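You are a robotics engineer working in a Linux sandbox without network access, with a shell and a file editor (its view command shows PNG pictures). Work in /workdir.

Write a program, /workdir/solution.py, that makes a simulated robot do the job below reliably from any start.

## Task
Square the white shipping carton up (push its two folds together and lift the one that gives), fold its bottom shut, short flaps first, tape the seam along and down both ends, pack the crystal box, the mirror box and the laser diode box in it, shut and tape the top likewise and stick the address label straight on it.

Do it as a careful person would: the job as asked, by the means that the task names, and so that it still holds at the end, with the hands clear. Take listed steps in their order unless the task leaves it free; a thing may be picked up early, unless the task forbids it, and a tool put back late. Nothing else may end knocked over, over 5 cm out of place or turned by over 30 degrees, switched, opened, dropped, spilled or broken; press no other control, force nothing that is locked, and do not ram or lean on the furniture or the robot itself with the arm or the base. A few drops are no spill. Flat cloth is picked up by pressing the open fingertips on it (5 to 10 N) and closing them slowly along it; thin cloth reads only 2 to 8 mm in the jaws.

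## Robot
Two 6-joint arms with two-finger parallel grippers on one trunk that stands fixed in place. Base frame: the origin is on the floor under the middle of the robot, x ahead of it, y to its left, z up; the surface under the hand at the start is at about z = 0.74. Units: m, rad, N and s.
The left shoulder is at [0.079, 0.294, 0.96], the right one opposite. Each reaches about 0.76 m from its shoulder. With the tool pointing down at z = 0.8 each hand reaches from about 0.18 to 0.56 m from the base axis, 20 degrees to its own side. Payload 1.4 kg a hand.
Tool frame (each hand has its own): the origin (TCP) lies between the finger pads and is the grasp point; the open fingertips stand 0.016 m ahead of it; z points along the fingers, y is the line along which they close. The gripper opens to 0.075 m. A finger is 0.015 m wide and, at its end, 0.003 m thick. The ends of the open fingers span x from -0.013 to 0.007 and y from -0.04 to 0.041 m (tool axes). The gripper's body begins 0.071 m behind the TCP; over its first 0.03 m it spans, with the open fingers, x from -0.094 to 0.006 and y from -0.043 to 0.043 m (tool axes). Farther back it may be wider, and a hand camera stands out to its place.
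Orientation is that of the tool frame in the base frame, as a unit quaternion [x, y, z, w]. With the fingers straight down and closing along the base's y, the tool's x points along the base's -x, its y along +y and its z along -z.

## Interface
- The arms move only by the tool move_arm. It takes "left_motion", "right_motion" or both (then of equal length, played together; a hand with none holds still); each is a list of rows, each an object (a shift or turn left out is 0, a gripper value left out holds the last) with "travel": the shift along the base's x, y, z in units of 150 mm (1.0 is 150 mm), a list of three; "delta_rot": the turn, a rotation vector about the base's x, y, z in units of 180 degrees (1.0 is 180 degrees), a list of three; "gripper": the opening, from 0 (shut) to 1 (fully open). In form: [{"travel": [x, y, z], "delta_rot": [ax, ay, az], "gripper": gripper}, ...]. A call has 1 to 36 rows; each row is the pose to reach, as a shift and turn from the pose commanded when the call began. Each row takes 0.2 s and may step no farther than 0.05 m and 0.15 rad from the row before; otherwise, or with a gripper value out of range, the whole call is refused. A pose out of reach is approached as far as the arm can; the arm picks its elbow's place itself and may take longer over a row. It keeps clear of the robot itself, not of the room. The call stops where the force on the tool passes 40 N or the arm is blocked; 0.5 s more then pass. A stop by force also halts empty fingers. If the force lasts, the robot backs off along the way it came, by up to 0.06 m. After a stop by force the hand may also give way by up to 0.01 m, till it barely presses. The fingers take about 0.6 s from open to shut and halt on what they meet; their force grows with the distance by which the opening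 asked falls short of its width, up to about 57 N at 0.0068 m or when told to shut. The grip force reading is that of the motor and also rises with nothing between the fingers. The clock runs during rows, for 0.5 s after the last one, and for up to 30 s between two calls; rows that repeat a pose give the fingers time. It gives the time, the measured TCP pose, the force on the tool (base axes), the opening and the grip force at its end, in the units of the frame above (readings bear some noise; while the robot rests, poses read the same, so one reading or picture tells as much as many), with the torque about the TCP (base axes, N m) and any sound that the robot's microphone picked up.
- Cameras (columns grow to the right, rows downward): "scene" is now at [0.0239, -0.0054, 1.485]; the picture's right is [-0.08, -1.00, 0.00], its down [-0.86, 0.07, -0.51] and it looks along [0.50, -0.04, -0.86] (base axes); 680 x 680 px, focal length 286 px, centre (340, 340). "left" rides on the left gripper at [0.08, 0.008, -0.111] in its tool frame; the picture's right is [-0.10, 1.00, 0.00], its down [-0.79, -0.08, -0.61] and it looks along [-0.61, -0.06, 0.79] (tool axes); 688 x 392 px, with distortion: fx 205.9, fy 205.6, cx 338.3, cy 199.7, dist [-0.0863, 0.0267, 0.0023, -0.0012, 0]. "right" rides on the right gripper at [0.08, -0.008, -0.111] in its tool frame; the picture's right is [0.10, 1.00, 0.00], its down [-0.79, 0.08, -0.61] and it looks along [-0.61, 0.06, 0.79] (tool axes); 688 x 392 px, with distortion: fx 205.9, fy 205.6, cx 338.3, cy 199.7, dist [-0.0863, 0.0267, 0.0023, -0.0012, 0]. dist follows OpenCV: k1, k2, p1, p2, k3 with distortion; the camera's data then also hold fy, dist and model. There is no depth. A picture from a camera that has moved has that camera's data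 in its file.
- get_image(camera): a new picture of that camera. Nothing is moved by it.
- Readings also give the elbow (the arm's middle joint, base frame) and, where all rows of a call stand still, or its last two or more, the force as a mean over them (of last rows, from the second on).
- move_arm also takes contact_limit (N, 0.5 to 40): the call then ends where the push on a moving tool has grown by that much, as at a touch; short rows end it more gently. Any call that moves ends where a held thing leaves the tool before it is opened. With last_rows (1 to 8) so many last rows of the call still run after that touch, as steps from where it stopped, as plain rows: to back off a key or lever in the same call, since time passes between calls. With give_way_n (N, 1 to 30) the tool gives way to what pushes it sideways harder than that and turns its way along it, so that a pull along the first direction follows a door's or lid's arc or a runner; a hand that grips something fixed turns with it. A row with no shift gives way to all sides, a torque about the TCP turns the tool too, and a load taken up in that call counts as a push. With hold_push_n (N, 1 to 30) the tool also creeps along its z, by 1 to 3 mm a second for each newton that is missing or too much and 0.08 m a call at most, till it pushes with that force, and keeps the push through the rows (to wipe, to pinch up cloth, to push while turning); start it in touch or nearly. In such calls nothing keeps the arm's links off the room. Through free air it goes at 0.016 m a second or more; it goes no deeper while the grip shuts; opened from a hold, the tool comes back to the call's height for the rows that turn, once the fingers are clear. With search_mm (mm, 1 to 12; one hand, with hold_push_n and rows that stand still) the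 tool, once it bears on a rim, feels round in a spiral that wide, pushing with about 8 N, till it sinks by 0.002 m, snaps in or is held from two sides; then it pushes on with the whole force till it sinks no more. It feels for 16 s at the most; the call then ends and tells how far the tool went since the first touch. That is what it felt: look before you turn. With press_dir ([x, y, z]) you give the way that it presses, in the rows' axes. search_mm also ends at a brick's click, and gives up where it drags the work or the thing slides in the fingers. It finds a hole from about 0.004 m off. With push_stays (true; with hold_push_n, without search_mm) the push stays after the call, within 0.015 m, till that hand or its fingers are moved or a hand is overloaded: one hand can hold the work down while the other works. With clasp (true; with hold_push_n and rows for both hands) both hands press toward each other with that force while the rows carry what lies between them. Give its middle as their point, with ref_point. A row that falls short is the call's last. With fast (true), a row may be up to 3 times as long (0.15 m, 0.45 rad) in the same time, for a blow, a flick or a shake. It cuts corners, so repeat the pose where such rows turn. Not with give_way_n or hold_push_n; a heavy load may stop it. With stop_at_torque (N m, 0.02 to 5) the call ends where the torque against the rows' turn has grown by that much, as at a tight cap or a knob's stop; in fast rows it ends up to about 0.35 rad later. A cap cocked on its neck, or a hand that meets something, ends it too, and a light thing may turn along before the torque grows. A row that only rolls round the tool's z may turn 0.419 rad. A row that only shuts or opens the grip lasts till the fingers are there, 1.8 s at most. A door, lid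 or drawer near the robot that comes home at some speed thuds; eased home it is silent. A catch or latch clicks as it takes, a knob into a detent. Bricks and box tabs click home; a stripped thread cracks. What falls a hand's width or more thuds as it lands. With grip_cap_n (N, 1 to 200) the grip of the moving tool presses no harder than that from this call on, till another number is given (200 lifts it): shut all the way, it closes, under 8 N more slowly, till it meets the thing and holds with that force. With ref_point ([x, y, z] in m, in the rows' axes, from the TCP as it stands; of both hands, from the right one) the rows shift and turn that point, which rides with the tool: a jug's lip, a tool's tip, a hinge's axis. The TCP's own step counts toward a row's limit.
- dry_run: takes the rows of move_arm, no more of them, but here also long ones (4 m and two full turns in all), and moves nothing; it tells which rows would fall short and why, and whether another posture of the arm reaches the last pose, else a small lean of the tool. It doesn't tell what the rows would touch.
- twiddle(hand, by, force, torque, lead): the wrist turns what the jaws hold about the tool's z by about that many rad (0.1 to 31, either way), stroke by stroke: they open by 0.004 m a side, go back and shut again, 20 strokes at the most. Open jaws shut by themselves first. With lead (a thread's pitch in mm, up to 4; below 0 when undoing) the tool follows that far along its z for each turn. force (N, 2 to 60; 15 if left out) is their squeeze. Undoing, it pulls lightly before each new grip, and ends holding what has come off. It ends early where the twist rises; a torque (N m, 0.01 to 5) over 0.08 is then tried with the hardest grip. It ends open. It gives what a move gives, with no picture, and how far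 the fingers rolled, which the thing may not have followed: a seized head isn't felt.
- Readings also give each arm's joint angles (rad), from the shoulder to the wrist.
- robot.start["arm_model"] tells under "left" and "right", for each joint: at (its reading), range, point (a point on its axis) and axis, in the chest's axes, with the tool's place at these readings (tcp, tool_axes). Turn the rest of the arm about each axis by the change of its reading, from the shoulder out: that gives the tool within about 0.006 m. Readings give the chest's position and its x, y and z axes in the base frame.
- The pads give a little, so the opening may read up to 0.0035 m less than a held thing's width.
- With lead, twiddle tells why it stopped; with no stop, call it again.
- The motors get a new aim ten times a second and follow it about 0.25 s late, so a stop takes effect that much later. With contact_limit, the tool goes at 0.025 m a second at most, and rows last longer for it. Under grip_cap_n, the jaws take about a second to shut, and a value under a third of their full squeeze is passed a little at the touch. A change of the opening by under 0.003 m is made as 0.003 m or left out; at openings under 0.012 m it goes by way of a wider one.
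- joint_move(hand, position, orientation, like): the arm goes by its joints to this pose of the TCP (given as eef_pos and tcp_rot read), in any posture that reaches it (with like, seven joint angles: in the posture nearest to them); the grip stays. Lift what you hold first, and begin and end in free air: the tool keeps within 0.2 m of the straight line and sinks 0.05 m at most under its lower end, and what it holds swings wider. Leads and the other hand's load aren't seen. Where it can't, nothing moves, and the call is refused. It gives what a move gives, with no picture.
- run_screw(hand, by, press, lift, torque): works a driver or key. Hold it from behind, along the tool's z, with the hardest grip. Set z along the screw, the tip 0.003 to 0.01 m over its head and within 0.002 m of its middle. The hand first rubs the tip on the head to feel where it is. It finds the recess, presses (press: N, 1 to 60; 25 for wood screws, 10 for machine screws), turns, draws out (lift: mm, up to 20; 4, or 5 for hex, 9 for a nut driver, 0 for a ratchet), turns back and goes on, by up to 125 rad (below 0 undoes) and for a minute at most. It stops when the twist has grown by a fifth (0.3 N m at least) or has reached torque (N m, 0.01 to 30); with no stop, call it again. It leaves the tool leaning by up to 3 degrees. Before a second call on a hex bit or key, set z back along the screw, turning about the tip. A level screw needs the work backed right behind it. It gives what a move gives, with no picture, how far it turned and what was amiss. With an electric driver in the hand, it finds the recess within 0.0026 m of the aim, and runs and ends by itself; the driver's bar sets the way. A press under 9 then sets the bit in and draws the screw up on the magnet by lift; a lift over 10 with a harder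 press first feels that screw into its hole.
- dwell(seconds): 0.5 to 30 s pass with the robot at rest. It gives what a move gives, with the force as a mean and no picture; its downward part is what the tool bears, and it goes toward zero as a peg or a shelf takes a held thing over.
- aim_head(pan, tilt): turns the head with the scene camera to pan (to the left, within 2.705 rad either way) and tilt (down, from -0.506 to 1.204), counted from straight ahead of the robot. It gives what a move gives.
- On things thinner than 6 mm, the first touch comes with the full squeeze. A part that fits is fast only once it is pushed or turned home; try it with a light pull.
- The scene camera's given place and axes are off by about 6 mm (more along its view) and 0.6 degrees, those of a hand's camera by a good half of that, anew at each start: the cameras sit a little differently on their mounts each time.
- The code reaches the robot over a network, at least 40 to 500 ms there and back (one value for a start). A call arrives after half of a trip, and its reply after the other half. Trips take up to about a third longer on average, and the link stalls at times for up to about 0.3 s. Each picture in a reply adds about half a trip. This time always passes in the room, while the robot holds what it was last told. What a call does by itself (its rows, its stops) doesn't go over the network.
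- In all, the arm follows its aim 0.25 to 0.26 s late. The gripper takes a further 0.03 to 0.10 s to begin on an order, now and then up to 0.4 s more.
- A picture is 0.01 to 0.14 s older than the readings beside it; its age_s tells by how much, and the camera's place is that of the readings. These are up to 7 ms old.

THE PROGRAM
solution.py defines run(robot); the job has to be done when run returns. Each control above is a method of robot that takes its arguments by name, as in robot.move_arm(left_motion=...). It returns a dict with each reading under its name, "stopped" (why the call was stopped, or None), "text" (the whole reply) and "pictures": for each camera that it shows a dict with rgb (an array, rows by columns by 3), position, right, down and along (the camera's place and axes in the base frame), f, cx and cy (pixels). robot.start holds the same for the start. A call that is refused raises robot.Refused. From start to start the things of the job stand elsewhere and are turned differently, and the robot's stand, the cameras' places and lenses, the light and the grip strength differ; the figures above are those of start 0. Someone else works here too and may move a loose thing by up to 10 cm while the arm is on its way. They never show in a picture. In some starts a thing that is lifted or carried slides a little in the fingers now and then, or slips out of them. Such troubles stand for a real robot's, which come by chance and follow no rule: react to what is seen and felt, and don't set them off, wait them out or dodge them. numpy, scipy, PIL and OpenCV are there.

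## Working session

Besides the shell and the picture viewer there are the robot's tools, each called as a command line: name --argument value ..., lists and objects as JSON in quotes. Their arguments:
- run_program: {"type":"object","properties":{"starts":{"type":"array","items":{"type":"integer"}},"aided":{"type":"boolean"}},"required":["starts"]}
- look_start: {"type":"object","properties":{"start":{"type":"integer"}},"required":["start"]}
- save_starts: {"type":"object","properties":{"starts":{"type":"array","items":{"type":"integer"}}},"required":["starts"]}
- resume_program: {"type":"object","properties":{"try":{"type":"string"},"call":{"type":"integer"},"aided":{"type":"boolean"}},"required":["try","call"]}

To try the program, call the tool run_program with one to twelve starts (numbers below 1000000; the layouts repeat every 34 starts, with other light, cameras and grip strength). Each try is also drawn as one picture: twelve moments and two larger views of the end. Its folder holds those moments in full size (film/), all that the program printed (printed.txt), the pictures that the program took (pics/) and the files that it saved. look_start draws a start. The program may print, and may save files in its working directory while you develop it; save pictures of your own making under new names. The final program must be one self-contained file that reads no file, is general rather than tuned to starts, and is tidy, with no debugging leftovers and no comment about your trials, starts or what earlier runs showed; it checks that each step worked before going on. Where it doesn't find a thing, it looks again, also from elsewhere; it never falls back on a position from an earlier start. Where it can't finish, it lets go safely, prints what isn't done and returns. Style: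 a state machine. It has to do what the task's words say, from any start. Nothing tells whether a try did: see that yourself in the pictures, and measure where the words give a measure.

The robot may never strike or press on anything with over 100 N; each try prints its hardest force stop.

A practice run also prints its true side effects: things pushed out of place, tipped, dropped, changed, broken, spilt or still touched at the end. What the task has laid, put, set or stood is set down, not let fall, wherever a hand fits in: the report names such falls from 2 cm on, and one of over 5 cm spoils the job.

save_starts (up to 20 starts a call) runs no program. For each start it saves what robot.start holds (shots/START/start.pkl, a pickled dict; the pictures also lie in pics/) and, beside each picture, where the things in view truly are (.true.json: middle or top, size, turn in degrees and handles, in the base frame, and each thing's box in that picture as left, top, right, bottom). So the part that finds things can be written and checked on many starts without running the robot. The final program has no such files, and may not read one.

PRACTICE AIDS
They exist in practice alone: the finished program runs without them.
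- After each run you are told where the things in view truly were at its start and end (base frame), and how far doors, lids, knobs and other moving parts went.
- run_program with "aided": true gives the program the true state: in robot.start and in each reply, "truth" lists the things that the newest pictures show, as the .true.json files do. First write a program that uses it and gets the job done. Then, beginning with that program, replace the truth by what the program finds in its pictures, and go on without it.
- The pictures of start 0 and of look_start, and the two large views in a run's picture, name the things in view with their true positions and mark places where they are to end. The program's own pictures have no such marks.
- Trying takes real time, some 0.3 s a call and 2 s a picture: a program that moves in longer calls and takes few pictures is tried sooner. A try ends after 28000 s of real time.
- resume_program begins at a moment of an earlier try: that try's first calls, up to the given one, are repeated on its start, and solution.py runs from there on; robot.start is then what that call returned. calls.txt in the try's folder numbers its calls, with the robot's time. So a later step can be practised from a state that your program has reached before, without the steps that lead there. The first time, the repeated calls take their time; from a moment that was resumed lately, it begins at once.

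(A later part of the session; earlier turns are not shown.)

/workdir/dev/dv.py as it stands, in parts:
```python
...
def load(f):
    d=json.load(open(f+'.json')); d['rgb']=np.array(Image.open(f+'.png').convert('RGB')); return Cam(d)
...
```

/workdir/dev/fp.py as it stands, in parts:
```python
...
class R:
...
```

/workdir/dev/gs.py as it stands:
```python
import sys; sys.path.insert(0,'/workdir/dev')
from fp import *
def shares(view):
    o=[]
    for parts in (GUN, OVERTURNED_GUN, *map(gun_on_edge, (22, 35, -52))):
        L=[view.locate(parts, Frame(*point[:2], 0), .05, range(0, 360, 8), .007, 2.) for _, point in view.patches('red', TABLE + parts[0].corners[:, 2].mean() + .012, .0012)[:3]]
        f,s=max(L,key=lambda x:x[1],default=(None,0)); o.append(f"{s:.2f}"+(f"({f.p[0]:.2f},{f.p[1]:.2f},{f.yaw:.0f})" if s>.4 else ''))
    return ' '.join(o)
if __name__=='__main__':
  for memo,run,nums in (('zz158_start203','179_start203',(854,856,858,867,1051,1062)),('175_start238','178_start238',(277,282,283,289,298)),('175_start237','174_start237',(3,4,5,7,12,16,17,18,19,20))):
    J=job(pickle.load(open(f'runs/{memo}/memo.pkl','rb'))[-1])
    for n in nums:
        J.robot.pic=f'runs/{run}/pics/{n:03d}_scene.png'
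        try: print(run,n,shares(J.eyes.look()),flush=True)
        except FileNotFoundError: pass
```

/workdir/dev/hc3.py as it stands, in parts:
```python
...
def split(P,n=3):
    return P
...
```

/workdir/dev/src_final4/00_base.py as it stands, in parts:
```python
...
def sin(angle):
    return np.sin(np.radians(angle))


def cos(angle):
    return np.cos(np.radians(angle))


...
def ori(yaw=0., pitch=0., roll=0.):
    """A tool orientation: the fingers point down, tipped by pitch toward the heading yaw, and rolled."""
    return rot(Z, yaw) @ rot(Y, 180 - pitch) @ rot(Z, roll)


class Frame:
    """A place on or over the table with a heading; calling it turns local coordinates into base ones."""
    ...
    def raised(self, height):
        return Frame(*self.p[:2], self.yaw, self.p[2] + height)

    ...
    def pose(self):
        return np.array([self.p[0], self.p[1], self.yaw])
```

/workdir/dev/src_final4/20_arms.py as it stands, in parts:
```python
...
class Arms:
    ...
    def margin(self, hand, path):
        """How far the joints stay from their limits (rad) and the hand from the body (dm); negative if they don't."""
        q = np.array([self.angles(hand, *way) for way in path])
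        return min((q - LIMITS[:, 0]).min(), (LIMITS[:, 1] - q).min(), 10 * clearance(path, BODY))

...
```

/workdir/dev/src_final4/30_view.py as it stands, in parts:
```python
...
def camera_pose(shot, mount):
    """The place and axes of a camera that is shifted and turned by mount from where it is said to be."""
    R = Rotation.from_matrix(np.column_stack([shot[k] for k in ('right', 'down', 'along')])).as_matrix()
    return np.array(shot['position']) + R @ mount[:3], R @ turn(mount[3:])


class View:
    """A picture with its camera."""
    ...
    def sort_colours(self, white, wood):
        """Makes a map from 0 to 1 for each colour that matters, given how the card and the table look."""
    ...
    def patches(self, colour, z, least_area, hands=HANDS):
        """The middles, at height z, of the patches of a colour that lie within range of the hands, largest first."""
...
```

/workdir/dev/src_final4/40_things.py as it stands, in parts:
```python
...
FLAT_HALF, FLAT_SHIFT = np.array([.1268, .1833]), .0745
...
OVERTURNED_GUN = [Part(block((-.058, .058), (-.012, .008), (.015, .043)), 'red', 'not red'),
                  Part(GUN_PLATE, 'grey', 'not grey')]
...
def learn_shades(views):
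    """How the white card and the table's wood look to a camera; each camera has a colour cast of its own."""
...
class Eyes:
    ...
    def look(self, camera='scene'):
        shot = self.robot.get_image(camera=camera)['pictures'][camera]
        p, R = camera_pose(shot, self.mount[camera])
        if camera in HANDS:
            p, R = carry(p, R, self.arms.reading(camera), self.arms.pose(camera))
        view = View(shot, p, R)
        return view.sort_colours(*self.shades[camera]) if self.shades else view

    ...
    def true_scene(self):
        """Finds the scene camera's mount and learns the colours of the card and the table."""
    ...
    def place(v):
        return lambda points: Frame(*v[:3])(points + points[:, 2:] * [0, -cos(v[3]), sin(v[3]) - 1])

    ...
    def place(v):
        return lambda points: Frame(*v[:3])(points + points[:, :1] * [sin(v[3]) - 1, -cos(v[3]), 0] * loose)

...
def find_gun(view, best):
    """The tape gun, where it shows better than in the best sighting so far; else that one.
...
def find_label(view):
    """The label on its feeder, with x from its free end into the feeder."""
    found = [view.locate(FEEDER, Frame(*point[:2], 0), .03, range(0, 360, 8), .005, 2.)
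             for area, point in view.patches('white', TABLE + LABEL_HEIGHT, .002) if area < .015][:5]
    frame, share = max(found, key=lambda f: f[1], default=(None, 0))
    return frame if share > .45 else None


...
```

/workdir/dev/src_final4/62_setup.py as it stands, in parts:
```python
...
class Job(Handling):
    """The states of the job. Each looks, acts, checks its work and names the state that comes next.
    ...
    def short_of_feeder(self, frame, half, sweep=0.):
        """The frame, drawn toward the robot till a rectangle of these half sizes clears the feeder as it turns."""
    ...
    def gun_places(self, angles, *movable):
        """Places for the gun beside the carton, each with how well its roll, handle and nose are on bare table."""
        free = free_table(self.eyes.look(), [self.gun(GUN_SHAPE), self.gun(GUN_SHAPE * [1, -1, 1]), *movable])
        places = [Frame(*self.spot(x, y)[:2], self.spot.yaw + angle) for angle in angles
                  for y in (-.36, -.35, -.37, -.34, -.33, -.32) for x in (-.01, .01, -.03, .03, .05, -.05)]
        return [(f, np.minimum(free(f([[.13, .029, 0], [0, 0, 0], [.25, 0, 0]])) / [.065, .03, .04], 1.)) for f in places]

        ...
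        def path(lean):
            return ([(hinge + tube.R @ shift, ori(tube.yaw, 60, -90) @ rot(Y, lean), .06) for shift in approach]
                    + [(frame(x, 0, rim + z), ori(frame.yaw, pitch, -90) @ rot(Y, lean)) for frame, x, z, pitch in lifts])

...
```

run_program --starts '[243,244,245,246,247,248]'

```text
start 243: the program ran to its end; ended at 862 s after 420 calls; force stops 0; side effects: none; picture: runs/187_start243/film.png
truly, at the start (base frame, m): white shipping carton middle [0.41, -0.045, 0.742], turned -90.0 degrees; crystal box middle [0.313, 0.121, 0.757], turned 116.0 degrees; white shipping carton inside top [0.365, -0.045, 0.818], turned -90.0 degrees; mirror box middle [0.416, 0.134, 0.757], turned -150.0 degrees; laser diode box middle [0.382, 0.327, 0.755], turned 46.0 degrees; address label middle [0.505, 0.17, 0.815], turned -90.0 degrees; white shipping carton front bottom flap middle [0.321, -0.045, 0.742], turned to 0.0 degrees (shut 90.0, open 0.0); white shipping carton left bottom flap middle [0.325, -0.01, 0.748], turned to 0.0 degrees (shut 90.0, open 0.0); white shipping carton back bottom flap middle [0.321, -0.195, 0.751], turned to 0.0 degrees (shut 90.0, open 0.0); white shipping carton left wall middle [0.41, -0.01, 0.748], turned to 2.0 degrees (shut 90.0, open 0.0); label feeder middle [0.531, 0.17, 0.777], turned -90.0 degrees; white shipping carton back wall middle [0.41, -0.195, 0.751], turned to 178.0 degrees (shut 90.0, open 0.0); white shipping carton left top flap middle [0.495, -0.01, 0.748], turned to 0.0 degrees (shut 90.0, open 0.0); white shipping carton front top flap middle [0.499, -0.045, 0.742], turned to 0.0 degrees (shut 90.0, open 0.0); white shipping carton back top flap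 middle [0.499, -0.195, 0.751], turned to 0.0 degrees (shut 90.0, open 0.0); red tape gun middle [0.404, -0.436, 0.769], turned 10.0 degrees
truly, at the end (base frame, m): white shipping carton middle [0.33, -0.078, 0.866], turned -93.0 degrees; crystal box middle [0.284, 0.154, 0.757], turned 82.0 degrees; white shipping carton inside top [0.407, -0.082, 0.911], turned -93.0 degrees; mirror box middle [0.336, 0.242, 0.757], turned 169.0 degrees; laser diode box middle [0.382, 0.327, 0.755], turned 46.0 degrees; address label middle [0.505, 0.17, 0.815], turned -90.0 degrees; red tape gun middle [0.36, -0.552, 0.767], turned 138.0 degrees; white shipping carton left wall middle [0.413, 0.029, 0.866], turned to 89.2 degrees (shut 90.0, open 0.0); white shipping carton left bottom flap middle [0.411, -0.01, 0.913], turned to 90.0 degrees (shut 90.0, open 0.0); white shipping carton right wall middle [0.401, -0.195, 0.866], turned to 89.2 degrees (shut 90.0, open 0.0); white shipping carton right bottom flap middle [0.403, -0.157, 0.913], turned to 90.0 degrees (shut 90.0, open 0.0); label feeder middle [0.531, 0.17, 0.777], turned -90.0 degrees; white shipping carton left top flap middle [0.413, 0.029, 0.782], turned to -0.0 degrees (shut 90.0, open 0.0); white shipping carton right top flap middle [0.401, -0.194, 0.782], turned to 1.3 degrees (shut 90.0, open 0.0); white shipping carton front bottom flap middle [0.368, -0.08, 0.917], turned to 90.3 degrees (shut 90.0, open 0.0)
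truly, parts that move: white shipping carton front bottom flap turns from 90 (shut) to 0 (open) degrees: 0 at the start, -1.2 to 90.3 on the way, 90.3 at the end; white shipping carton left bottom flap turns from 90 (shut) to 0 (open) degrees: 0 at the start, -0.5 to 95 on the way, 90 at the end; white shipping carton back bottom flap turns from 90 (shut) to 0 (open) degrees: 0 at the start, -21.2 to 90.3 on the way, 90.3 at the end; white shipping carton left wall turns from 90 (shut) to 0 (open) degrees: 2 at the start, 2 to 135 on the way, 89.2 at the end; white shipping carton back wall turns from 90 (shut) to 0 (open) degrees: 178 at the start, 45 to 178 on the way, 90.8 at the end; white shipping carton left top flap turns from 90 (shut) to 0 (open) degrees: 0 at the start, 0 to 0 on the way, -0 at the end; white shipping carton front top flap turns from 90 (shut) to 0 (open) degrees: 0 at the start, -0.1 to 3 on the way, -0.1 at the end; white shipping carton back top flap turns from 90 (shut) to 0 (open) degrees: 0 at the start, -1.5 to 1.2 on the way, 0.6 at the end
tape: the arm was stopped (stopped in row 1 (right hand): the held thing left the tool; the commanded pose is now the measured one)
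tape: the right hand cannot reach there
tape: the right hand cannot reach there
tape: the right hand cannot reach there
tape: the right hand cannot reach there
tape: the right hand cannot reach there
tape: the right hand cannot reach there
tape: the right hand cannot reach there
tape: the right hand cannot reach there
tape: the right hand cannot reach there
tape: the right hand cannot reach there
Not done: tape (bottom) and all that follows it.

start 244: the program ran to its end; ended at 1430 s after 682 calls; force stops 0; side effects: none; picture: runs/187_start244/film.png
truly, at the start (base frame, m): crystal box middle [0.383, 0.244, 0.757], turned 105.0 degrees; white shipping carton inside top [0.448, -0.06, 0.818], turned -97.0 degrees; mirror box middle [0.393, 0.116, 0.757], turned -168.0 degrees; laser diode box middle [0.306, 0.132, 0.755], turned -134.0 degrees; address label middle [0.58, 0.163, 0.815], turned -103.0 degrees; white shipping carton front bottom flap middle [0.405, -0.054, 0.742], turned to 0.0 degrees (shut 90.0, open 0.0); white shipping carton left bottom flap middle [0.413, -0.02, 0.748], turned to 0.0 degrees (shut 90.0, open 0.0); white shipping carton back bottom flap middle [0.386, -0.203, 0.751], turned to 0.0 degrees (shut 90.0, open 0.0); white shipping carton left wall middle [0.497, -0.031, 0.748], turned to 2.0 degrees (shut 90.0, open 0.0); white shipping carton back wall middle [0.474, -0.214, 0.751], turned to 178.0 degrees (shut 90.0, open 0.0); label feeder middle [0.605, 0.157, 0.777], turned -103.0 degrees; white shipping carton left top flap middle [0.581, -0.041, 0.748], turned to 0.0 degrees (shut 90.0, open 0.0); white shipping carton front top flap middle [0.581, -0.077, 0.742], turned to 0.0 degrees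 (shut 90.0, open 0.0); white shipping carton back top flap middle [0.562, -0.225, 0.751], turned to 0.0 degrees (shut 90.0, open 0.0)
truly, at the end (base frame, m): white shipping carton middle [0.517, -0.146, 0.792], turned -96.0 degrees; address label middle [0.47, -0.14, 0.845], turned 176.0 degrees; red tape gun middle [0.467, -0.422, 0.769], turned 26.0 degrees; white shipping carton right wall middle [0.429, -0.25, 0.792], turned to 89.6 degrees (shut 90.0, open 0.0); white shipping carton right top flap middle [0.433, -0.212, 0.839], turned to 89.8 degrees (shut 90.0, open 0.0); white shipping carton back top flap middle [0.402, -0.135, 0.843], turned to 90.1 degrees (shut 90.0, open 0.0); white shipping carton back wall middle [0.364, -0.131, 0.792], turned to 90.4 degrees (shut 90.0, open 0.0)
truly, parts that move: white shipping carton front bottom flap turns from 90 (shut) to 0 (open) degrees: 0 at the start, -8.1 to 90.3 on the way, 90 at the end; white shipping carton left bottom flap turns from 90 (shut) to 0 (open) degrees: 0 at the start, -1 to 97 on the way, 89.7 at the end; white shipping carton back bottom flap turns from 90 (shut) to 0 (open) degrees: 0 at the start, -20.9 to 90.3 on the way, 90 at the end; white shipping carton left wall turns from 90 (shut) to 0 (open) degrees: 2 at the start, 2 to 135 on the way, 89.6 at the end; white shipping carton back wall turns from 90 (shut) to 0 (open) degrees: 178 at the start, 45 to 178 on the way, 90.4 at the end; white shipping carton left top flap turns from 90 (shut) to 0 (open) degrees: 0 at the start, 0 to 98.1 on the way, 89.8 at the end; white shipping carton front top flap turns from 90 (shut) to 0 (open) degrees: 0 at the start, -9.4 to 90.3 on the way, 90.1 at the end; white shipping carton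 back top flap turns from 90 (shut) to 0 (open) degrees: 0 at the start, -20.8 to 90.3 on the way, 90.1 at the end
The job is done.

start 245: the program ran to its end; ended at 1381 s after 653 calls; force stops 0; side effects: none; picture: runs/187_start245/film.png
truly, at the start (base frame, m): white shipping carton middle [0.382, -0.095, 0.742], turned -75.0 degrees; crystal box middle [0.4, 0.222, 0.757], turned 116.0 degrees; white shipping carton inside top [0.339, -0.107, 0.818], turned -75.0 degrees; mirror box middle [0.419, 0.331, 0.757], turned -42.0 degrees; laser diode box middle [0.505, 0.275, 0.755], turned -29.0 degrees; address label middle [0.606, 0.107, 0.815], turned -88.0 degrees; white shipping carton left bottom flap middle [0.291, -0.083, 0.748], turned to 0.0 degrees (shut 90.0, open 0.0); white shipping carton front bottom flap middle [0.296, -0.118, 0.742], turned to 0.0 degrees (shut 90.0, open 0.0); white shipping carton left wall middle [0.373, -0.061, 0.748], turned to 2.0 degrees (shut 90.0, open 0.0); white shipping carton left top flap middle [0.455, -0.039, 0.748], turned to 0.0 degrees (shut 90.0, open 0.0); white shipping carton back bottom flap middle [0.335, -0.263, 0.751], turned to 0.0 degrees (shut 90.0, open 0.0); white shipping carton front top flap middle [0.468, -0.072, 0.742], turned to 0.0 degrees (shut 90.0, open 0.0); white shipping carton back wall middle [0.421, -0.24, 0.751], turned to 178.0 degrees (shut 90.0, open 0.0); white shipping carton back top flap middle [0.507, -0.217, 0.751], turned to 0.0 degrees (shut 90.0, open 0.0); label feeder middle [0.632, 0.108, 0.777], turned -88.0 degrees
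truly, at the end (base frame, m): white shipping carton middle [0.513, -0.141, 0.792], turned -94.0 degrees; address label middle [0.462, -0.146, 0.845], turned 178.0 degrees; red tape gun middle [0.478, -0.469, 0.769], turned 31.0 degrees; white shipping carton right wall middle [0.428, -0.247, 0.792], turned to 89.6 degrees (shut 90.0, open 0.0); white shipping carton right top flap middle [0.431, -0.209, 0.839], turned to 89.8 degrees (shut 90.0, open 0.0); white shipping carton back top flap middle [0.397, -0.134, 0.843], turned to 90.1 degrees (shut 90.0, open 0.0); white shipping carton back wall middle [0.359, -0.131, 0.792], turned to 90.4 degrees (shut 90.0, open 0.0)
truly, parts that move: white shipping carton left bottom flap turns from 90 (shut) to 0 (open) degrees: 0 at the start, -0.4 to 95.8 on the way, 89.7 at the end; white shipping carton front bottom flap turns from 90 (shut) to 0 (open) degrees: 0 at the start, -9.2 to 90.3 on the way, 90 at the end; white shipping carton left wall turns from 90 (shut) to 0 (open) degrees: 2 at the start, 2 to 135 on the way, 89.6 at the end; white shipping carton left top flap turns from 90 (shut) to 0 (open) degrees: 0 at the start, 0 to 99.7 on the way, 89.8 at the end; white shipping carton back bottom flap turns from 90 (shut) to 0 (open) degrees: 0 at the start, -21.1 to 90.3 on the way, 90 at the end; white shipping carton front top flap turns from 90 (shut) to 0 (open) degrees: 0 at the start, -10.7 to 90.3 on the way, 90.1 at the end; white shipping carton back wall turns from 90 (shut) to 0 (open) degrees: 178 at the start, 45 to 178 on the way, 90.4 at the end; white shipping carton back top flap turns from 90 (shut) to 0 (open) degrees: 0 at the start, -19 to 90.3 on the way, 90.1 at the end
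The job is done.

start 246: the program ran to its end; ended at 1280 s after 669 calls; force stops 0; side effects: none; picture: runs/187_start246/film.png
truly, at the start (base frame, m): white shipping carton middle [0.451, -0.086, 0.742], turned -88.0 degrees; crystal box middle [0.419, 0.29, 0.757], turned -51.0 degrees; white shipping carton inside top [0.407, -0.088, 0.818], turned -88.0 degrees; mirror box middle [0.345, 0.068, 0.757], turned -61.0 degrees; laser diode box middle [0.363, 0.187, 0.755], turned -13.0 degrees; address label middle [0.552, 0.12, 0.815], turned -83.0 degrees; white shipping carton front bottom flap middle [0.362, -0.089, 0.742], turned to 0.0 degrees (shut 90.0, open 0.0); white shipping carton left bottom flap middle [0.365, -0.054, 0.748], turned to 0.0 degrees (shut 90.0, open 0.0); white shipping carton back bottom flap middle [0.368, -0.239, 0.751], turned to 0.0 degrees (shut 90.0, open 0.0); white shipping carton left wall middle [0.45, -0.051, 0.748], turned to 2.0 degrees (shut 90.0, open 0.0); white shipping carton back wall middle [0.457, -0.236, 0.751], turned to 178.0 degrees (shut 90.0, open 0.0); label feeder middle [0.578, 0.123, 0.777], turned -83.0 degrees; white shipping carton left top flap middle [0.535, -0.047, 0.748], turned to 0.0 degrees (shut 90.0, open 0.0); white shipping carton front top flap middle [0.54, -0.082, 0.742], turned to 0.0 degrees (shut 90.0, open 0.0); white shipping carton back top flap middle [0.546, -0.232, 0.751], turned to 0.0 degrees (shut 90.0, open 0.0)
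truly, at the end (base frame, m): white shipping carton middle [0.516, -0.145, 0.792], turned -96.0 degrees; address label middle [0.471, -0.14, 0.845], turned 177.0 degrees; red tape gun middle [0.437, -0.508, 0.769], turned -13.0 degrees; white shipping carton right wall middle [0.427, -0.249, 0.792], turned to 89.5 degrees (shut 90.0, open 0.0); white shipping carton right top flap middle [0.431, -0.211, 0.839], turned to 89.8 degrees (shut 90.0, open 0.0); white shipping carton back top flap middle [0.4, -0.134, 0.843], turned to 90.1 degrees (shut 90.0, open 0.0); white shipping carton back wall middle [0.363, -0.13, 0.792], turned to 90.5 degrees (shut 90.0, open 0.0)
truly, parts that move: white shipping carton front bottom flap turns from 90 (shut) to 0 (open) degrees: 0 at the start, -10.3 to 90.3 on the way, 90 at the end; white shipping carton left bottom flap turns from 90 (shut) to 0 (open) degrees: 0 at the start, 0 to 96.8 on the way, 89.7 at the end; white shipping carton back bottom flap turns from 90 (shut) to 0 (open) degrees: 0 at the start, -21.5 to 90.3 on the way, 90 at the end; white shipping carton left wall turns from 90 (shut) to 0 (open) degrees: 2 at the start, 2 to 135 on the way, 89.5 at the end; white shipping carton back wall turns from 90 (shut) to 0 (open) degrees: 178 at the start, 45 to 178 on the way, 90.5 at the end; white shipping carton left top flap turns from 90 (shut) to 0 (open) degrees: 0 at the start, -0.7 to 100.9 on the way, 89.8 at the end; white shipping carton front top flap turns from 90 (shut) to 0 (open) degrees: 0 at the start, -10.7 to 90.3 on the way, 90.1 at the end; white shipping carton back top flap turns from 90 (shut) to 0 (open) degrees: 0 at the start, -19.8 to 90.3 on the way, 90.1 at the end
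The job is done.

start 247: the program ran to its end; ended at 1301 s after 682 calls; force stops 0; side effects: none; picture: runs/187_start247/film.png
truly, at the start (base frame, m): white shipping carton middle [0.322, 0.006, 0.742], turned -84.0 degrees; crystal box middle [0.35, 0.255, 0.757], turned -124.0 degrees; white shipping carton inside top [0.277, 0.002, 0.818], turned -84.0 degrees; mirror box middle [0.541, 0.343, 0.757], turned -179.0 degrees; laser diode box middle [0.259, 0.192, 0.755], turned 9.0 degrees; address label middle [0.448, 0.225, 0.815], turned -89.0 degrees; white shipping carton left bottom flap middle [0.234, 0.033, 0.748], turned to 0.0 degrees (shut 90.0, open 0.0); white shipping carton left wall middle [0.318, 0.041, 0.748], turned to 2.0 degrees (shut 90.0, open 0.0); white shipping carton front bottom flap middle [0.233, -0.002, 0.742], turned to 0.0 degrees (shut 90.0, open 0.0); white shipping carton back bottom flap middle [0.248, -0.152, 0.751], turned to 0.0 degrees (shut 90.0, open 0.0); white shipping carton back wall middle [0.336, -0.143, 0.751], turned to 178.0 degrees (shut 90.0, open 0.0); white shipping carton left top flap middle [0.403, 0.049, 0.748], turned to 0.0 degrees (shut 90.0, open 0.0); white shipping carton front top flap middle [0.41, 0.015, 0.742], turned to 0.0 degrees (shut 90.0, open 0.0); white shipping carton back top flap middle [0.425, -0.134, 0.751], turned to 0.0 degrees (shut 90.0, open 0.0); label feeder middle [0.474, 0.225, 0.777], turned -89.0 degrees; leaflet middle [0.702, -0.011, 0.873], turned -98.0 degrees
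truly, at the end (base frame, m): white shipping carton middle [0.515, -0.146, 0.792], turned -96.0 degrees; address label middle [0.466, -0.138, 0.845], turned 176.0 degrees; label feeder middle [0.473, 0.225, 0.777], turned -89.0 degrees; red tape gun middle [0.44, -0.376, 0.769], turned 1.0 degrees; white shipping carton right wall middle [0.428, -0.251, 0.792], turned to 89.6 degrees (shut 90.0, open 0.0); white shipping carton right top flap middle [0.432, -0.213, 0.839], turned to 89.8 degrees (shut 90.0, open 0.0); white shipping carton back top flap middle [0.4, -0.136, 0.843], turned to 90.1 degrees (shut 90.0, open 0.0); white shipping carton back wall middle [0.362, -0.132, 0.792], turned to 90.4 degrees (shut 90.0, open 0.0)
truly, parts that move: white shipping carton left bottom flap turns from 90 (shut) to 0 (open) degrees: 0 at the start, -0.6 to 95 on the way, 89.7 at the end; white shipping carton left wall turns from 90 (shut) to 0 (open) degrees: 2 at the start, 2 to 135 on the way, 89.6 at the end; white shipping carton front bottom flap turns from 90 (shut) to 0 (open) degrees: 0 at the start, -1.6 to 90.3 on the way, 90 at the end; white shipping carton back bottom flap turns from 90 (shut) to 0 (open) degrees: 0 at the start, -21.5 to 90.3 on the way, 90 at the end; white shipping carton back wall turns from 90 (shut) to 0 (open) degrees: 178 at the start, 45 to 178 on the way, 90.4 at the end; white shipping carton left top flap turns from 90 (shut) to 0 (open) degrees: 0 at the start, -0.2 to 99.4 on the way, 89.8 at the end; white shipping carton front top flap turns from 90 (shut) to 0 (open) degrees: 0 at the start, -9.1 to 90.3 on the way, 90.1 at the end; white shipping carton back top flap turns from 90 (shut) to 0 (open) degrees: 0 at the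 start, -21.3 to 90.3 on the way, 90.1 at the end
pack: the crystal box is not in the fingers
The job is done.

start 248: the program ran to its end; ended at 1322 s after 682 calls; force stops 0; side effects: none; picture: runs/187_start248/film.png
truly, at the start (base frame, m): white shipping carton middle [0.446, -0.045, 0.742], turned -84.0 degrees; crystal box middle [0.46, 0.283, 0.757], turned -68.0 degrees; white shipping carton inside top [0.401, -0.049, 0.818], turned -84.0 degrees; mirror box middle [0.451, 0.17, 0.757], turned 85.0 degrees; laser diode box middle [0.358, 0.2, 0.755], turned -74.0 degrees; address label middle [0.586, 0.17, 0.815], turned -65.0 degrees; white shipping carton left bottom flap middle [0.357, -0.019, 0.748], turned to 0.0 degrees (shut 90.0, open 0.0); white shipping carton front bottom flap middle [0.357, -0.054, 0.742], turned to 0.0 degrees (shut 90.0, open 0.0); white shipping carton left wall middle [0.442, -0.01, 0.748], turned to 2.0 degrees (shut 90.0, open 0.0); white shipping carton back bottom flap middle [0.374, -0.203, 0.751], turned to 0.0 degrees (shut 90.0, open 0.0); white shipping carton back wall middle [0.462, -0.194, 0.751], turned to 178.0 degrees (shut 90.0, open 0.0); white shipping carton left top flap middle [0.526, 0.0, 0.748], turned to 0.0 degrees (shut 90.0, open 0.0); white shipping carton front top flap middle [0.534, -0.035, 0.742], turned to 0.0 degrees (shut 90.0, open 0.0); white shipping carton back top flap middle [0.55, -0.184, 0.751], turned to 0.0 degrees (shut 90.0, open 0.0); label feeder middle [0.61, 0.181, 0.777], turned -65.0 degrees
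truly, at the end (base frame, m): white shipping carton middle [0.518, -0.145, 0.792], turned -97.0 degrees; address label middle [0.466, -0.139, 0.845], turned 173.0 degrees; white shipping carton right wall middle [0.428, -0.246, 0.792], turned to 89.9 degrees (shut 90.0, open 0.0); white shipping carton right top flap middle [0.433, -0.209, 0.839], turned to 89.8 degrees (shut 90.0, open 0.0); white shipping carton back top flap middle [0.404, -0.131, 0.843], turned to 90.1 degrees (shut 90.0, open 0.0); red tape gun middle [0.548, -0.396, 0.769], turned 9.0 degrees; white shipping carton back wall middle [0.366, -0.126, 0.792], turned to 90.1 degrees (shut 90.0, open 0.0); white shipping carton left wall middle [0.456, -0.024, 0.792], turned to 89.9 degrees (shut 90.0, open 0.0)
truly, parts that move: white shipping carton left bottom flap turns from 90 (shut) to 0 (open) degrees: 0 at the start, -0.2 to 98.8 on the way, 89.7 at the end; white shipping carton front bottom flap turns from 90 (shut) to 0 (open) degrees: 0 at the start, -10.2 to 90.3 on the way, 90 at the end; white shipping carton left wall turns from 90 (shut) to 0 (open) degrees: 2 at the start, 2 to 135 on the way, 89.9 at the end; white shipping carton back bottom flap turns from 90 (shut) to 0 (open) degrees: 0 at the start, -21.3 to 90.3 on the way, 90 at the end; white shipping carton back wall turns from 90 (shut) to 0 (open) degrees: 178 at the start, 45 to 178 on the way, 90.1 at the end; white shipping carton left top flap turns from 90 (shut) to 0 (open) degrees: 0 at the start, 0 to 100.5 on the way, 89.8 at the end; white shipping carton front top flap turns from 90 (shut) to 0 (open) degrees: 0 at the start, -11.1 to 90.3 on the way, 90.1 at the end; white shipping carton back top flap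 turns from 90 (shut) to 0 (open) degrees: 0 at the start, -21.7 to 90.3 on the way, 90.1 at the end
pack: the arm was stopped (stopped in row 3 (left hand): the held thing left the tool; the commanded pose is now the measured one)
The job is done.
```

```bash
cd /workdir; tail -130 runs/187_start243/calls.txt | awk '{printf "%s%s ", $1, substr($4,1,1)}'; echo; python3 - <<'E'
import cv2,glob,sys,numpy as np
a=sorted(glob.glob(f'/workdir/runs/187_start243/pics/*.png'),key=lambda p:int(p.split('/')[-1].split('_')[0])); print([p.split('/')[-1][:-4] for p in a[-12:]])
ims=[cv2.imread(p) for p in a[-6:]]
ims=[i[120:512,250:680] if i.shape[0]>400 else i[:,130:560] for i in ims]
cv2.imwrite('/tmp/t.png',cv2.resize(np.hstack(ims),None,fx=.8,fy=.8))
E
sed -n '/def gun_places/,/def topple_gun/p;/def turn_gun_over/,/def gun_way/p;/def clear_gun/,/def slide_flat/p' src/62_setup.py
```

```text
291m 292g 293g 294m 295m 296m 297g 298g 299m 300g 301m 302g 303m 304g 305g 306m 307g 308m 309g 310g 311m 312m 313m 314g 315g 316m 317g 318m 319g 320m 321g 322g 323m 324g 325m 326g 327g 328m 329m 330m 331g 332g 333m 334g 335m 336g 337m 338g 339g 340m 341g 342m 343g 344g 345m 346m 347m 348g 349g 350m 351g 352m 353g 354m 355g 356g 357m 358g 359m 360g 361g 362m 363m 364m 365g 366g 367m 368g 369m 370g 371m 372g 373g 374m 375g 376m 377g 378g 379m 380m 381m 382g 383g 384m 385g 386m 387g 388m 389g 390g 391m 392g 393m 394g 395g 396m 397m 398m 399g 400g 401m 402g 403m 404g 405m 406g 407g 408m 409g 410m 411g 412g 413m 414m 415m 416g 417g 418m 419g 420m 
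['432_scene', '433_scene', '435_right', '437_scene', '439_scene', '440_right', '442_scene', '444_scene', '445_right', '449_scene', '450_scene', '452_right']
    def gun_places(self, angles, *movable):
        """Places for the gun beside the carton, each with how well its roll, handle and nose are on bare table."""
        free = free_table(self.eyes.look(), [self.gun(GUN_SHAPE), self.gun(GUN_SHAPE * [1, -1, 1]), *movable])
        places = [Frame(*self.spot(x, y)[:2], self.spot.yaw + angle) for angle in angles
                  for y in (-.36, -.35, -.37, -.34, -.33, -.32) for x in (-.01, .01, -.03, .03, .05, -.05)]
        return [(f, np.minimum(free(f([[.13, .029, 0], [0, 0, 0], [.25, 0, 0]])) / [.065, .03, .04], 1.)) for f in places]

    def gun_path(self, parts, paths):
        """The easiest of these paths with the gun, each from a grasp on. Where none will do, drags the gun nearer."""
        def possible(path):
            return self.arms.margin('right', path) > -.02 and clearance(path[:2], self.solids()) > 0

        if self.gun_place and not any(map(possible, paths)):
            self.drag_gun(parts)
            raise Failed('the tape gun had to be dragged within reach')
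        return self.arms.easiest('right', paths, self.solids())

    def topple_gun(self, parts):
    def turn_gun_over(self):
        """Lifts the fallen gun's handle in a light grip till the gun hangs from it, and lays it on its other side."""
        arms, gun = self.arms, self.gun
        places = sorted(self.gun_places((-110, -130, -90, -150, -70, -170)), key=lambda place: -place[1].min())
        grasps = [(gun(-.02, 0, .027), ori(gun.yaw + angle, pitch)) for pitch in (0, 15, -15, 28, -28) for angle in (0, 180)]
        grasp = self.gun_path(OVERTURNED_GUN, [[g, raised(g, .08)] for g in grasps])[0]
        facing = -np.sign(grasp[1][:, 1] @ gun.R[:, 1])
        laying = ((35, .1, 20), (20, .06, 35), (20, .022, 35), (40, .022, 30), (60, .025, 25), (75, .027, 20), (90, .028, 15))
        paths = [[(f(.25 - .27 * sin(a), 0, z + .27 * cos(a)), ori(f.yaw + 90 * (1 - facing), facing * pitch)) for a, z, pitch in laying]
                 for f, room in places if room.min() > .9 * places[0][1].min()]
        path = arms.easiest('right', paths)
        _, grasp = self.take('right', 'tape gun', OVERTURNED_GUN, gun, grasp, HANDLE_WIDTH, 7)
        arms.move(.015, right=[raised(grasp, .08)])
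        arms.move(.015, .08, by_joints=True, hold=2, right=path[:1])
        self.way_back['right'] = path[3:]
        arms.move(.012, .06, hold=1, right=path[1:])
        self.let_go('right', HANDLE_WIDTH)
        self.home('right')

    def gun_way(self, target):
    def clear_gun(self):
        """Lays the gun at a place clear of the carton, where the hand can take it the way it is held for taping.

        A gun that lies back beside the robot is in nobody's way, and is only brought forward once it is needed;
        it is returned with its handle a little farther out, where the hand has room.
        """
        if self.find_gun().p[0] < BESIDE:
            handle = self.gun.p - np.clip(self.gun.p[1] + .515, 0, .04) * Y
            self.gun_home = Frame(*handle[:2], heading(self.gun(.25, 0) - handle))
            self.gun_place = Frame(.275, -.465, -130)
        else:
            places = self.gun_places((-110, -120, -100, -130), self.search('flat carton', find_flat, 'right')(FLAT[0].corners))
            self.gun_place = max(places, key=lambda place: place[1][:2].min())[0]
            self.park_gun()
        return self.slide_flat

    def slide_flat(self):
```

View /tmp/t.png

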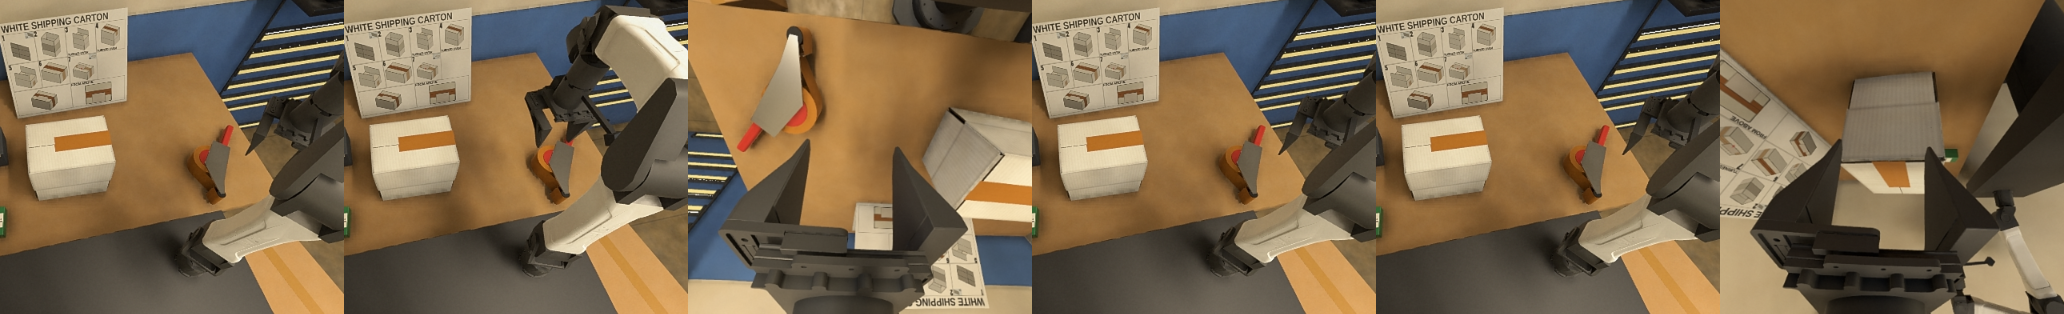

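```bash
cd /workdir; cat > /tmp/o.py <<'E'
import sys; sys.path.insert(0,'/workdir/dev')
from fp import *
J=Job(R()); J.robot.pic='runs/187_start243/pics/003_scene.png'; J.eyes.true_scene(); v=J.eyes.look(); J.label=find_label(v); J.spot=J.short_of_feeder(J.spot,(FLAT_HALF[0]+.012,.06)); print(J.spot.pose)
J.robot.pic='runs/187_start243/pics/449_scene.png'; gun,parts,share=find_gun(J.eyes.look(),(None,None,.45)); J.gun=gun; print(gun.pose,parts is OVERTURNED_GUN,share)
J.carton=Frame(.407,-.082,-3); arms=J.arms
places = sorted(J.gun_places((-110, -130, -90, -150, -70, -170)), key=lambda place: -place[1].min())
print([(f.pose.round(2).tolist(),r.min().round(2)) for f,r in places[:6]], sum(r.min()>.9*places[0][1].min() for f,r in places))
for pitch in (0,15,-15,28,-28):
    for angle in (0,180):
        g=(gun(-.02, 0, .027), ori(gun.yaw + angle, pitch)); print(pitch,angle,round(arms.margin('right',[g,raised(g,.08)]),2),-np.sign(g[1][:,1]@gun.R[:,1]),end='; ')
print()
laying = ((35, .1, 20), (20, .06, 35), (20, .022, 35), (40, .022, 30), (60, .025, 25), (75, .027, 20), (90, .028, 15))
for facing in (1,-1):
    for ang in (-70,-90,-110,-130,-150,-170):
        L=[(arms.margin('right',[(f(.25 - .27 * sin(a), 0, z + .27 * cos(a)), ori(f.yaw + 90 * (1 - facing), facing * pitch)) for a, z, pitch in laying]),r.min()) for f,r in places if f.yaw==ang]
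        print(facing,ang,'best margin',np.round(max(L),2),'best room',np.round(max(L,key=lambda x:x[1]),2),'ok',np.round(max([l for l in L if l[1]>.9*places[0][1].min()],default=(-9,0)),2))
E
python3 /tmp/o.py
```

```text
[ 0.41  -0.105  0.   ]
[  0.41426314  -0.62296687 137.39918347] True 0.5714285714285714
[([0.4, -0.42, -110.0], np.float64(1.0)), ([0.42, -0.42, -110.0], np.float64(1.0)), ([0.38, -0.42, -110.0], np.float64(1.0)), ([0.44, -0.42, -110.0], np.float64(1.0)), ([0.46, -0.42, -110.0], np.float64(1.0)), ([0.36, -0.42, -110.0], np.float64(1.0))] 56
0 0 -1.08 -1.0; 0 180 -0.26 1.0; 15 0 -1.08 -1.0; 15 180 0.55 1.0; -15 0 -1.08 -1.0; -15 180 -0.81 1.0; 28 0 -1.08 -1.0; 28 180 1.0 1.0; -28 0 -1.08 -1.0; -28 180 -1.23 1.0; 
1 -70 best margin [0.05 1.  ] best room [-0.13  1.  ] ok [0.05 1.  ]
1 -90 best margin [0.   0.88] best room [-0.12  0.9 ] ok [-9  0]
1 -110 best margin [-0.07  1.  ] best room [-0.17  1.  ] ok [-0.07  1.  ]
1 -130 best margin [-0.17  0.11] best room [-0.34  1.  ] ok [-0.25  1.  ]
1 -150 best margin [-0.27  0.  ] best room [-0.59  1.  ] ok [-0.47  0.96]
1 -170 best margin [-0.46  0.  ] best room [-0.66  0.72] ok [-9  0]
-1 -70 best margin [-0.31  1.  ] best room [-0.37  1.  ] ok [-0.31  1.  ]
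-1 -90 best margin [0.01 0.88] best room [-0.01  0.9 ] ok [-9  0]
-1 -110 best margin [0.01 0.  ] best room [-0.09  1.  ] ok [-0.01  1.  ]
-1 -130 best margin [-0.13  0.  ] best room [-0.3  1. ] ok [-0.23  1.  ]
-1 -150 best margin [-0.26  0.  ] best room [-0.53  1.  ] ok [-0.52  0.96]
-1 -170 best margin [-0.36  0.  ] best room [-0.67  0.72] ok [-9  0]
```

```bash
cd /workdir; cat runs/187_start243/pics/440_right.json; cat > /tmp/o.py <<'E'
import sys; sys.path.insert(0,'/workdir/dev')
from fp import *
from gs import shares
J=Job(R()); J.robot.pic='runs/187_start243/pics/003_scene.png'; J.eyes.true_scene()
def hv(p):
    d=json.load(open(p[:-3]+'json')); d['rgb']=cv2.imread(p)[...,::-1]; return View(d,*camera_pose(d,np.zeros(6)))
H=[hv(p) for p in sorted(glob.glob('runs/187_start243/pics/0*_right.png'))[1:6]]; sh=learn_shades(H)
for n in (437,439):
    J.robot.pic=f'runs/187_start243/pics/{n}_scene.png'; print(n,shares(J.eyes.look()))
v=hv('runs/187_start243/pics/440_right.png').sort_colours(*sh); print(shares(v)); print(v.patches('red',.78,.0012))
cv2.imwrite('/tmp/t.png',np.hstack([cv2.imread('runs/187_start243/pics/440_right.png'),np.repeat((v.colours['red']*255).astype(np.uint8)[...,None],3,2)]))
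E
python3 /tmp/o.py
```

```text
{"position": [0.2158, -0.4027, 1.0956], "right": [0.0492, 0.9987, 0.0009], "down": [0.7714, -0.0386, 0.6353], "along": [0.6345, -0.0306, -0.7723], "f": 205.9, "cx": 338.3, "cy": 199.7, "fy": 205.6, "dist": [-0.0863, 0.0267, 0.0023, -0.0012, 0], "model": "radial", "age_s": 0.017}437 0.20 0.60(0.41,-0.62,137) 0.22 0.28 0.00
439 0.14 0.21 0.21 0.28 0.00
0.68(0.39,0.22,149) 0.67(0.39,0.22,148) 0.21 0.35 0.00
[(np.float64(0.002510190041690714), array([0.41717882, 0.17715095, 0.78      ])), (np.float64(0.0014610073521216316), array([ 0.39811984, -0.65300049,  0.78      ]))]
```

View /tmp/t.png

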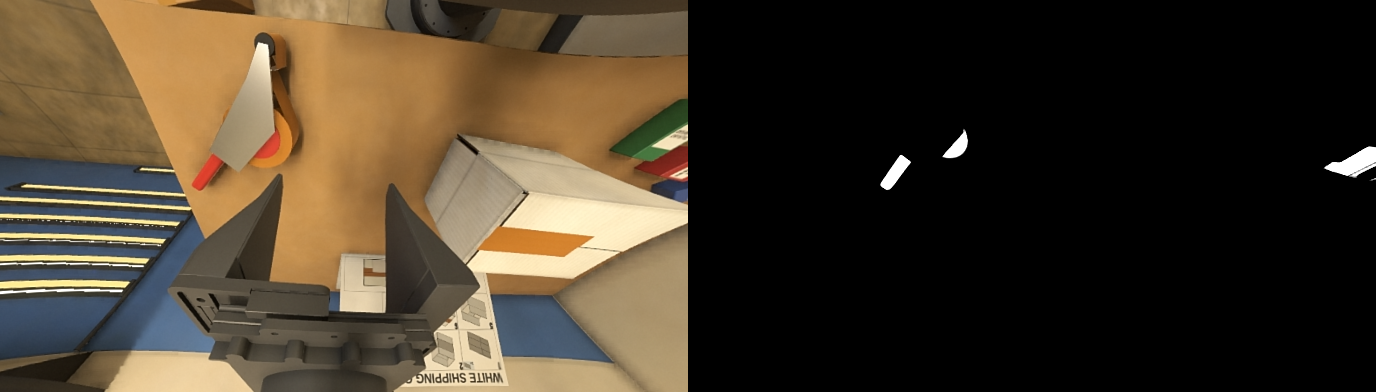

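```bash
cd /workdir; sed -n '/    def px(self/,/    def sort_colours/p;/    def outline(self/,/    def edges/p' src/30_view.py
```

```text
    def px(self, points):
        c = (np.asarray(points) - self.p) @ self.R
        xy = c[..., :2] / np.maximum(c[..., 2:], 1e-3)
        if self.dist.any():
            k1, k2, p1, p2, k3 = self.dist
            x, y = xy[..., 0], xy[..., 1]
            r2 = x * x + y * y
            k = 1 + r2 * (k1 + r2 * (k2 + r2 * k3))
            xy = np.stack([x * k + 2 * p1 * x * y + p2 * (r2 + 2 * x * x), y * k + p1 * (r2 + 2 * y * y) + 2 * p2 * x * y], -1)
        return xy * self.focal + self.centre

    def ground(self, uv, z):
        """The points at height z that are seen at these pixels."""
        K = np.array([[self.focal[0], 0, self.centre[0]], [0, self.focal[1], self.centre[1]], [0, 0, 1]])
        xy = cv2.undistortPoints(np.asarray(uv, float).reshape(-1, 1, 2), K, self.dist).reshape(-1, 2)
        rays = np.column_stack([xy, np.ones(len(xy))]) @ self.R.T
        return self.p + rays * ((z - self.p[2]) / rays[:, 2:])

    def sort_colours(self, white, wood):
    def outline(self, part, place, spacing=4.):
        """Points on the part's outline, in its own frame, and the outward directions in the picture."""
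        if ((place(part.corners) - self.p) @ self.R[:, 2]).min() < .01:
            return np.zeros((0, 3)), np.zeros((0, 2))
        uv = self.px(place(part.corners))
        hull = cv2.convexHull(uv.astype(np.float32), returnPoints=False)[:, 0]
        ends = np.roll(hull, -1)
        along = np.concatenate([[0], np.cumsum(np.linalg.norm(uv[ends] - uv[hull], axis=1))])
        stations = np.linspace(0, along[-1], int(np.clip(along[-1] / spacing, 24, 140)), endpoint=False) + .3
        edge = np.searchsorted(along, stations) - 1
        t = ((stations - along[edge]) / np.diff(along)[edge])[:, None]
        a, b = part.corners[hull[edge]], part.corners[ends[edge]]
        points = a + t * (b - a)
        here = self.px(place(points))
        normals = (self.px(place(points + .01 * (b - a))) - here)[:, ::-1] * [1, -1]
        normals /= np.linalg.norm(normals, axis=1)[:, None]
        normals *= np.sign(((here - uv.mean(0)) * normals).sum(1))[:, None]
        free = ((here > 0) & (here < self.rgb.shape[1::-1])).all(1)
        if part.hidden is not None:
            cover = cv2.convexHull(self.px(place(part.hidden)).astype(np.float32))
            free &= [cv2.pointPolygonTest(cover, tuple(map(float, q)), False) < 0 for q in here + 1.5 * normals]
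        return points[free], normals[free]

    def edges(self, part, uv, normals, reach):
```

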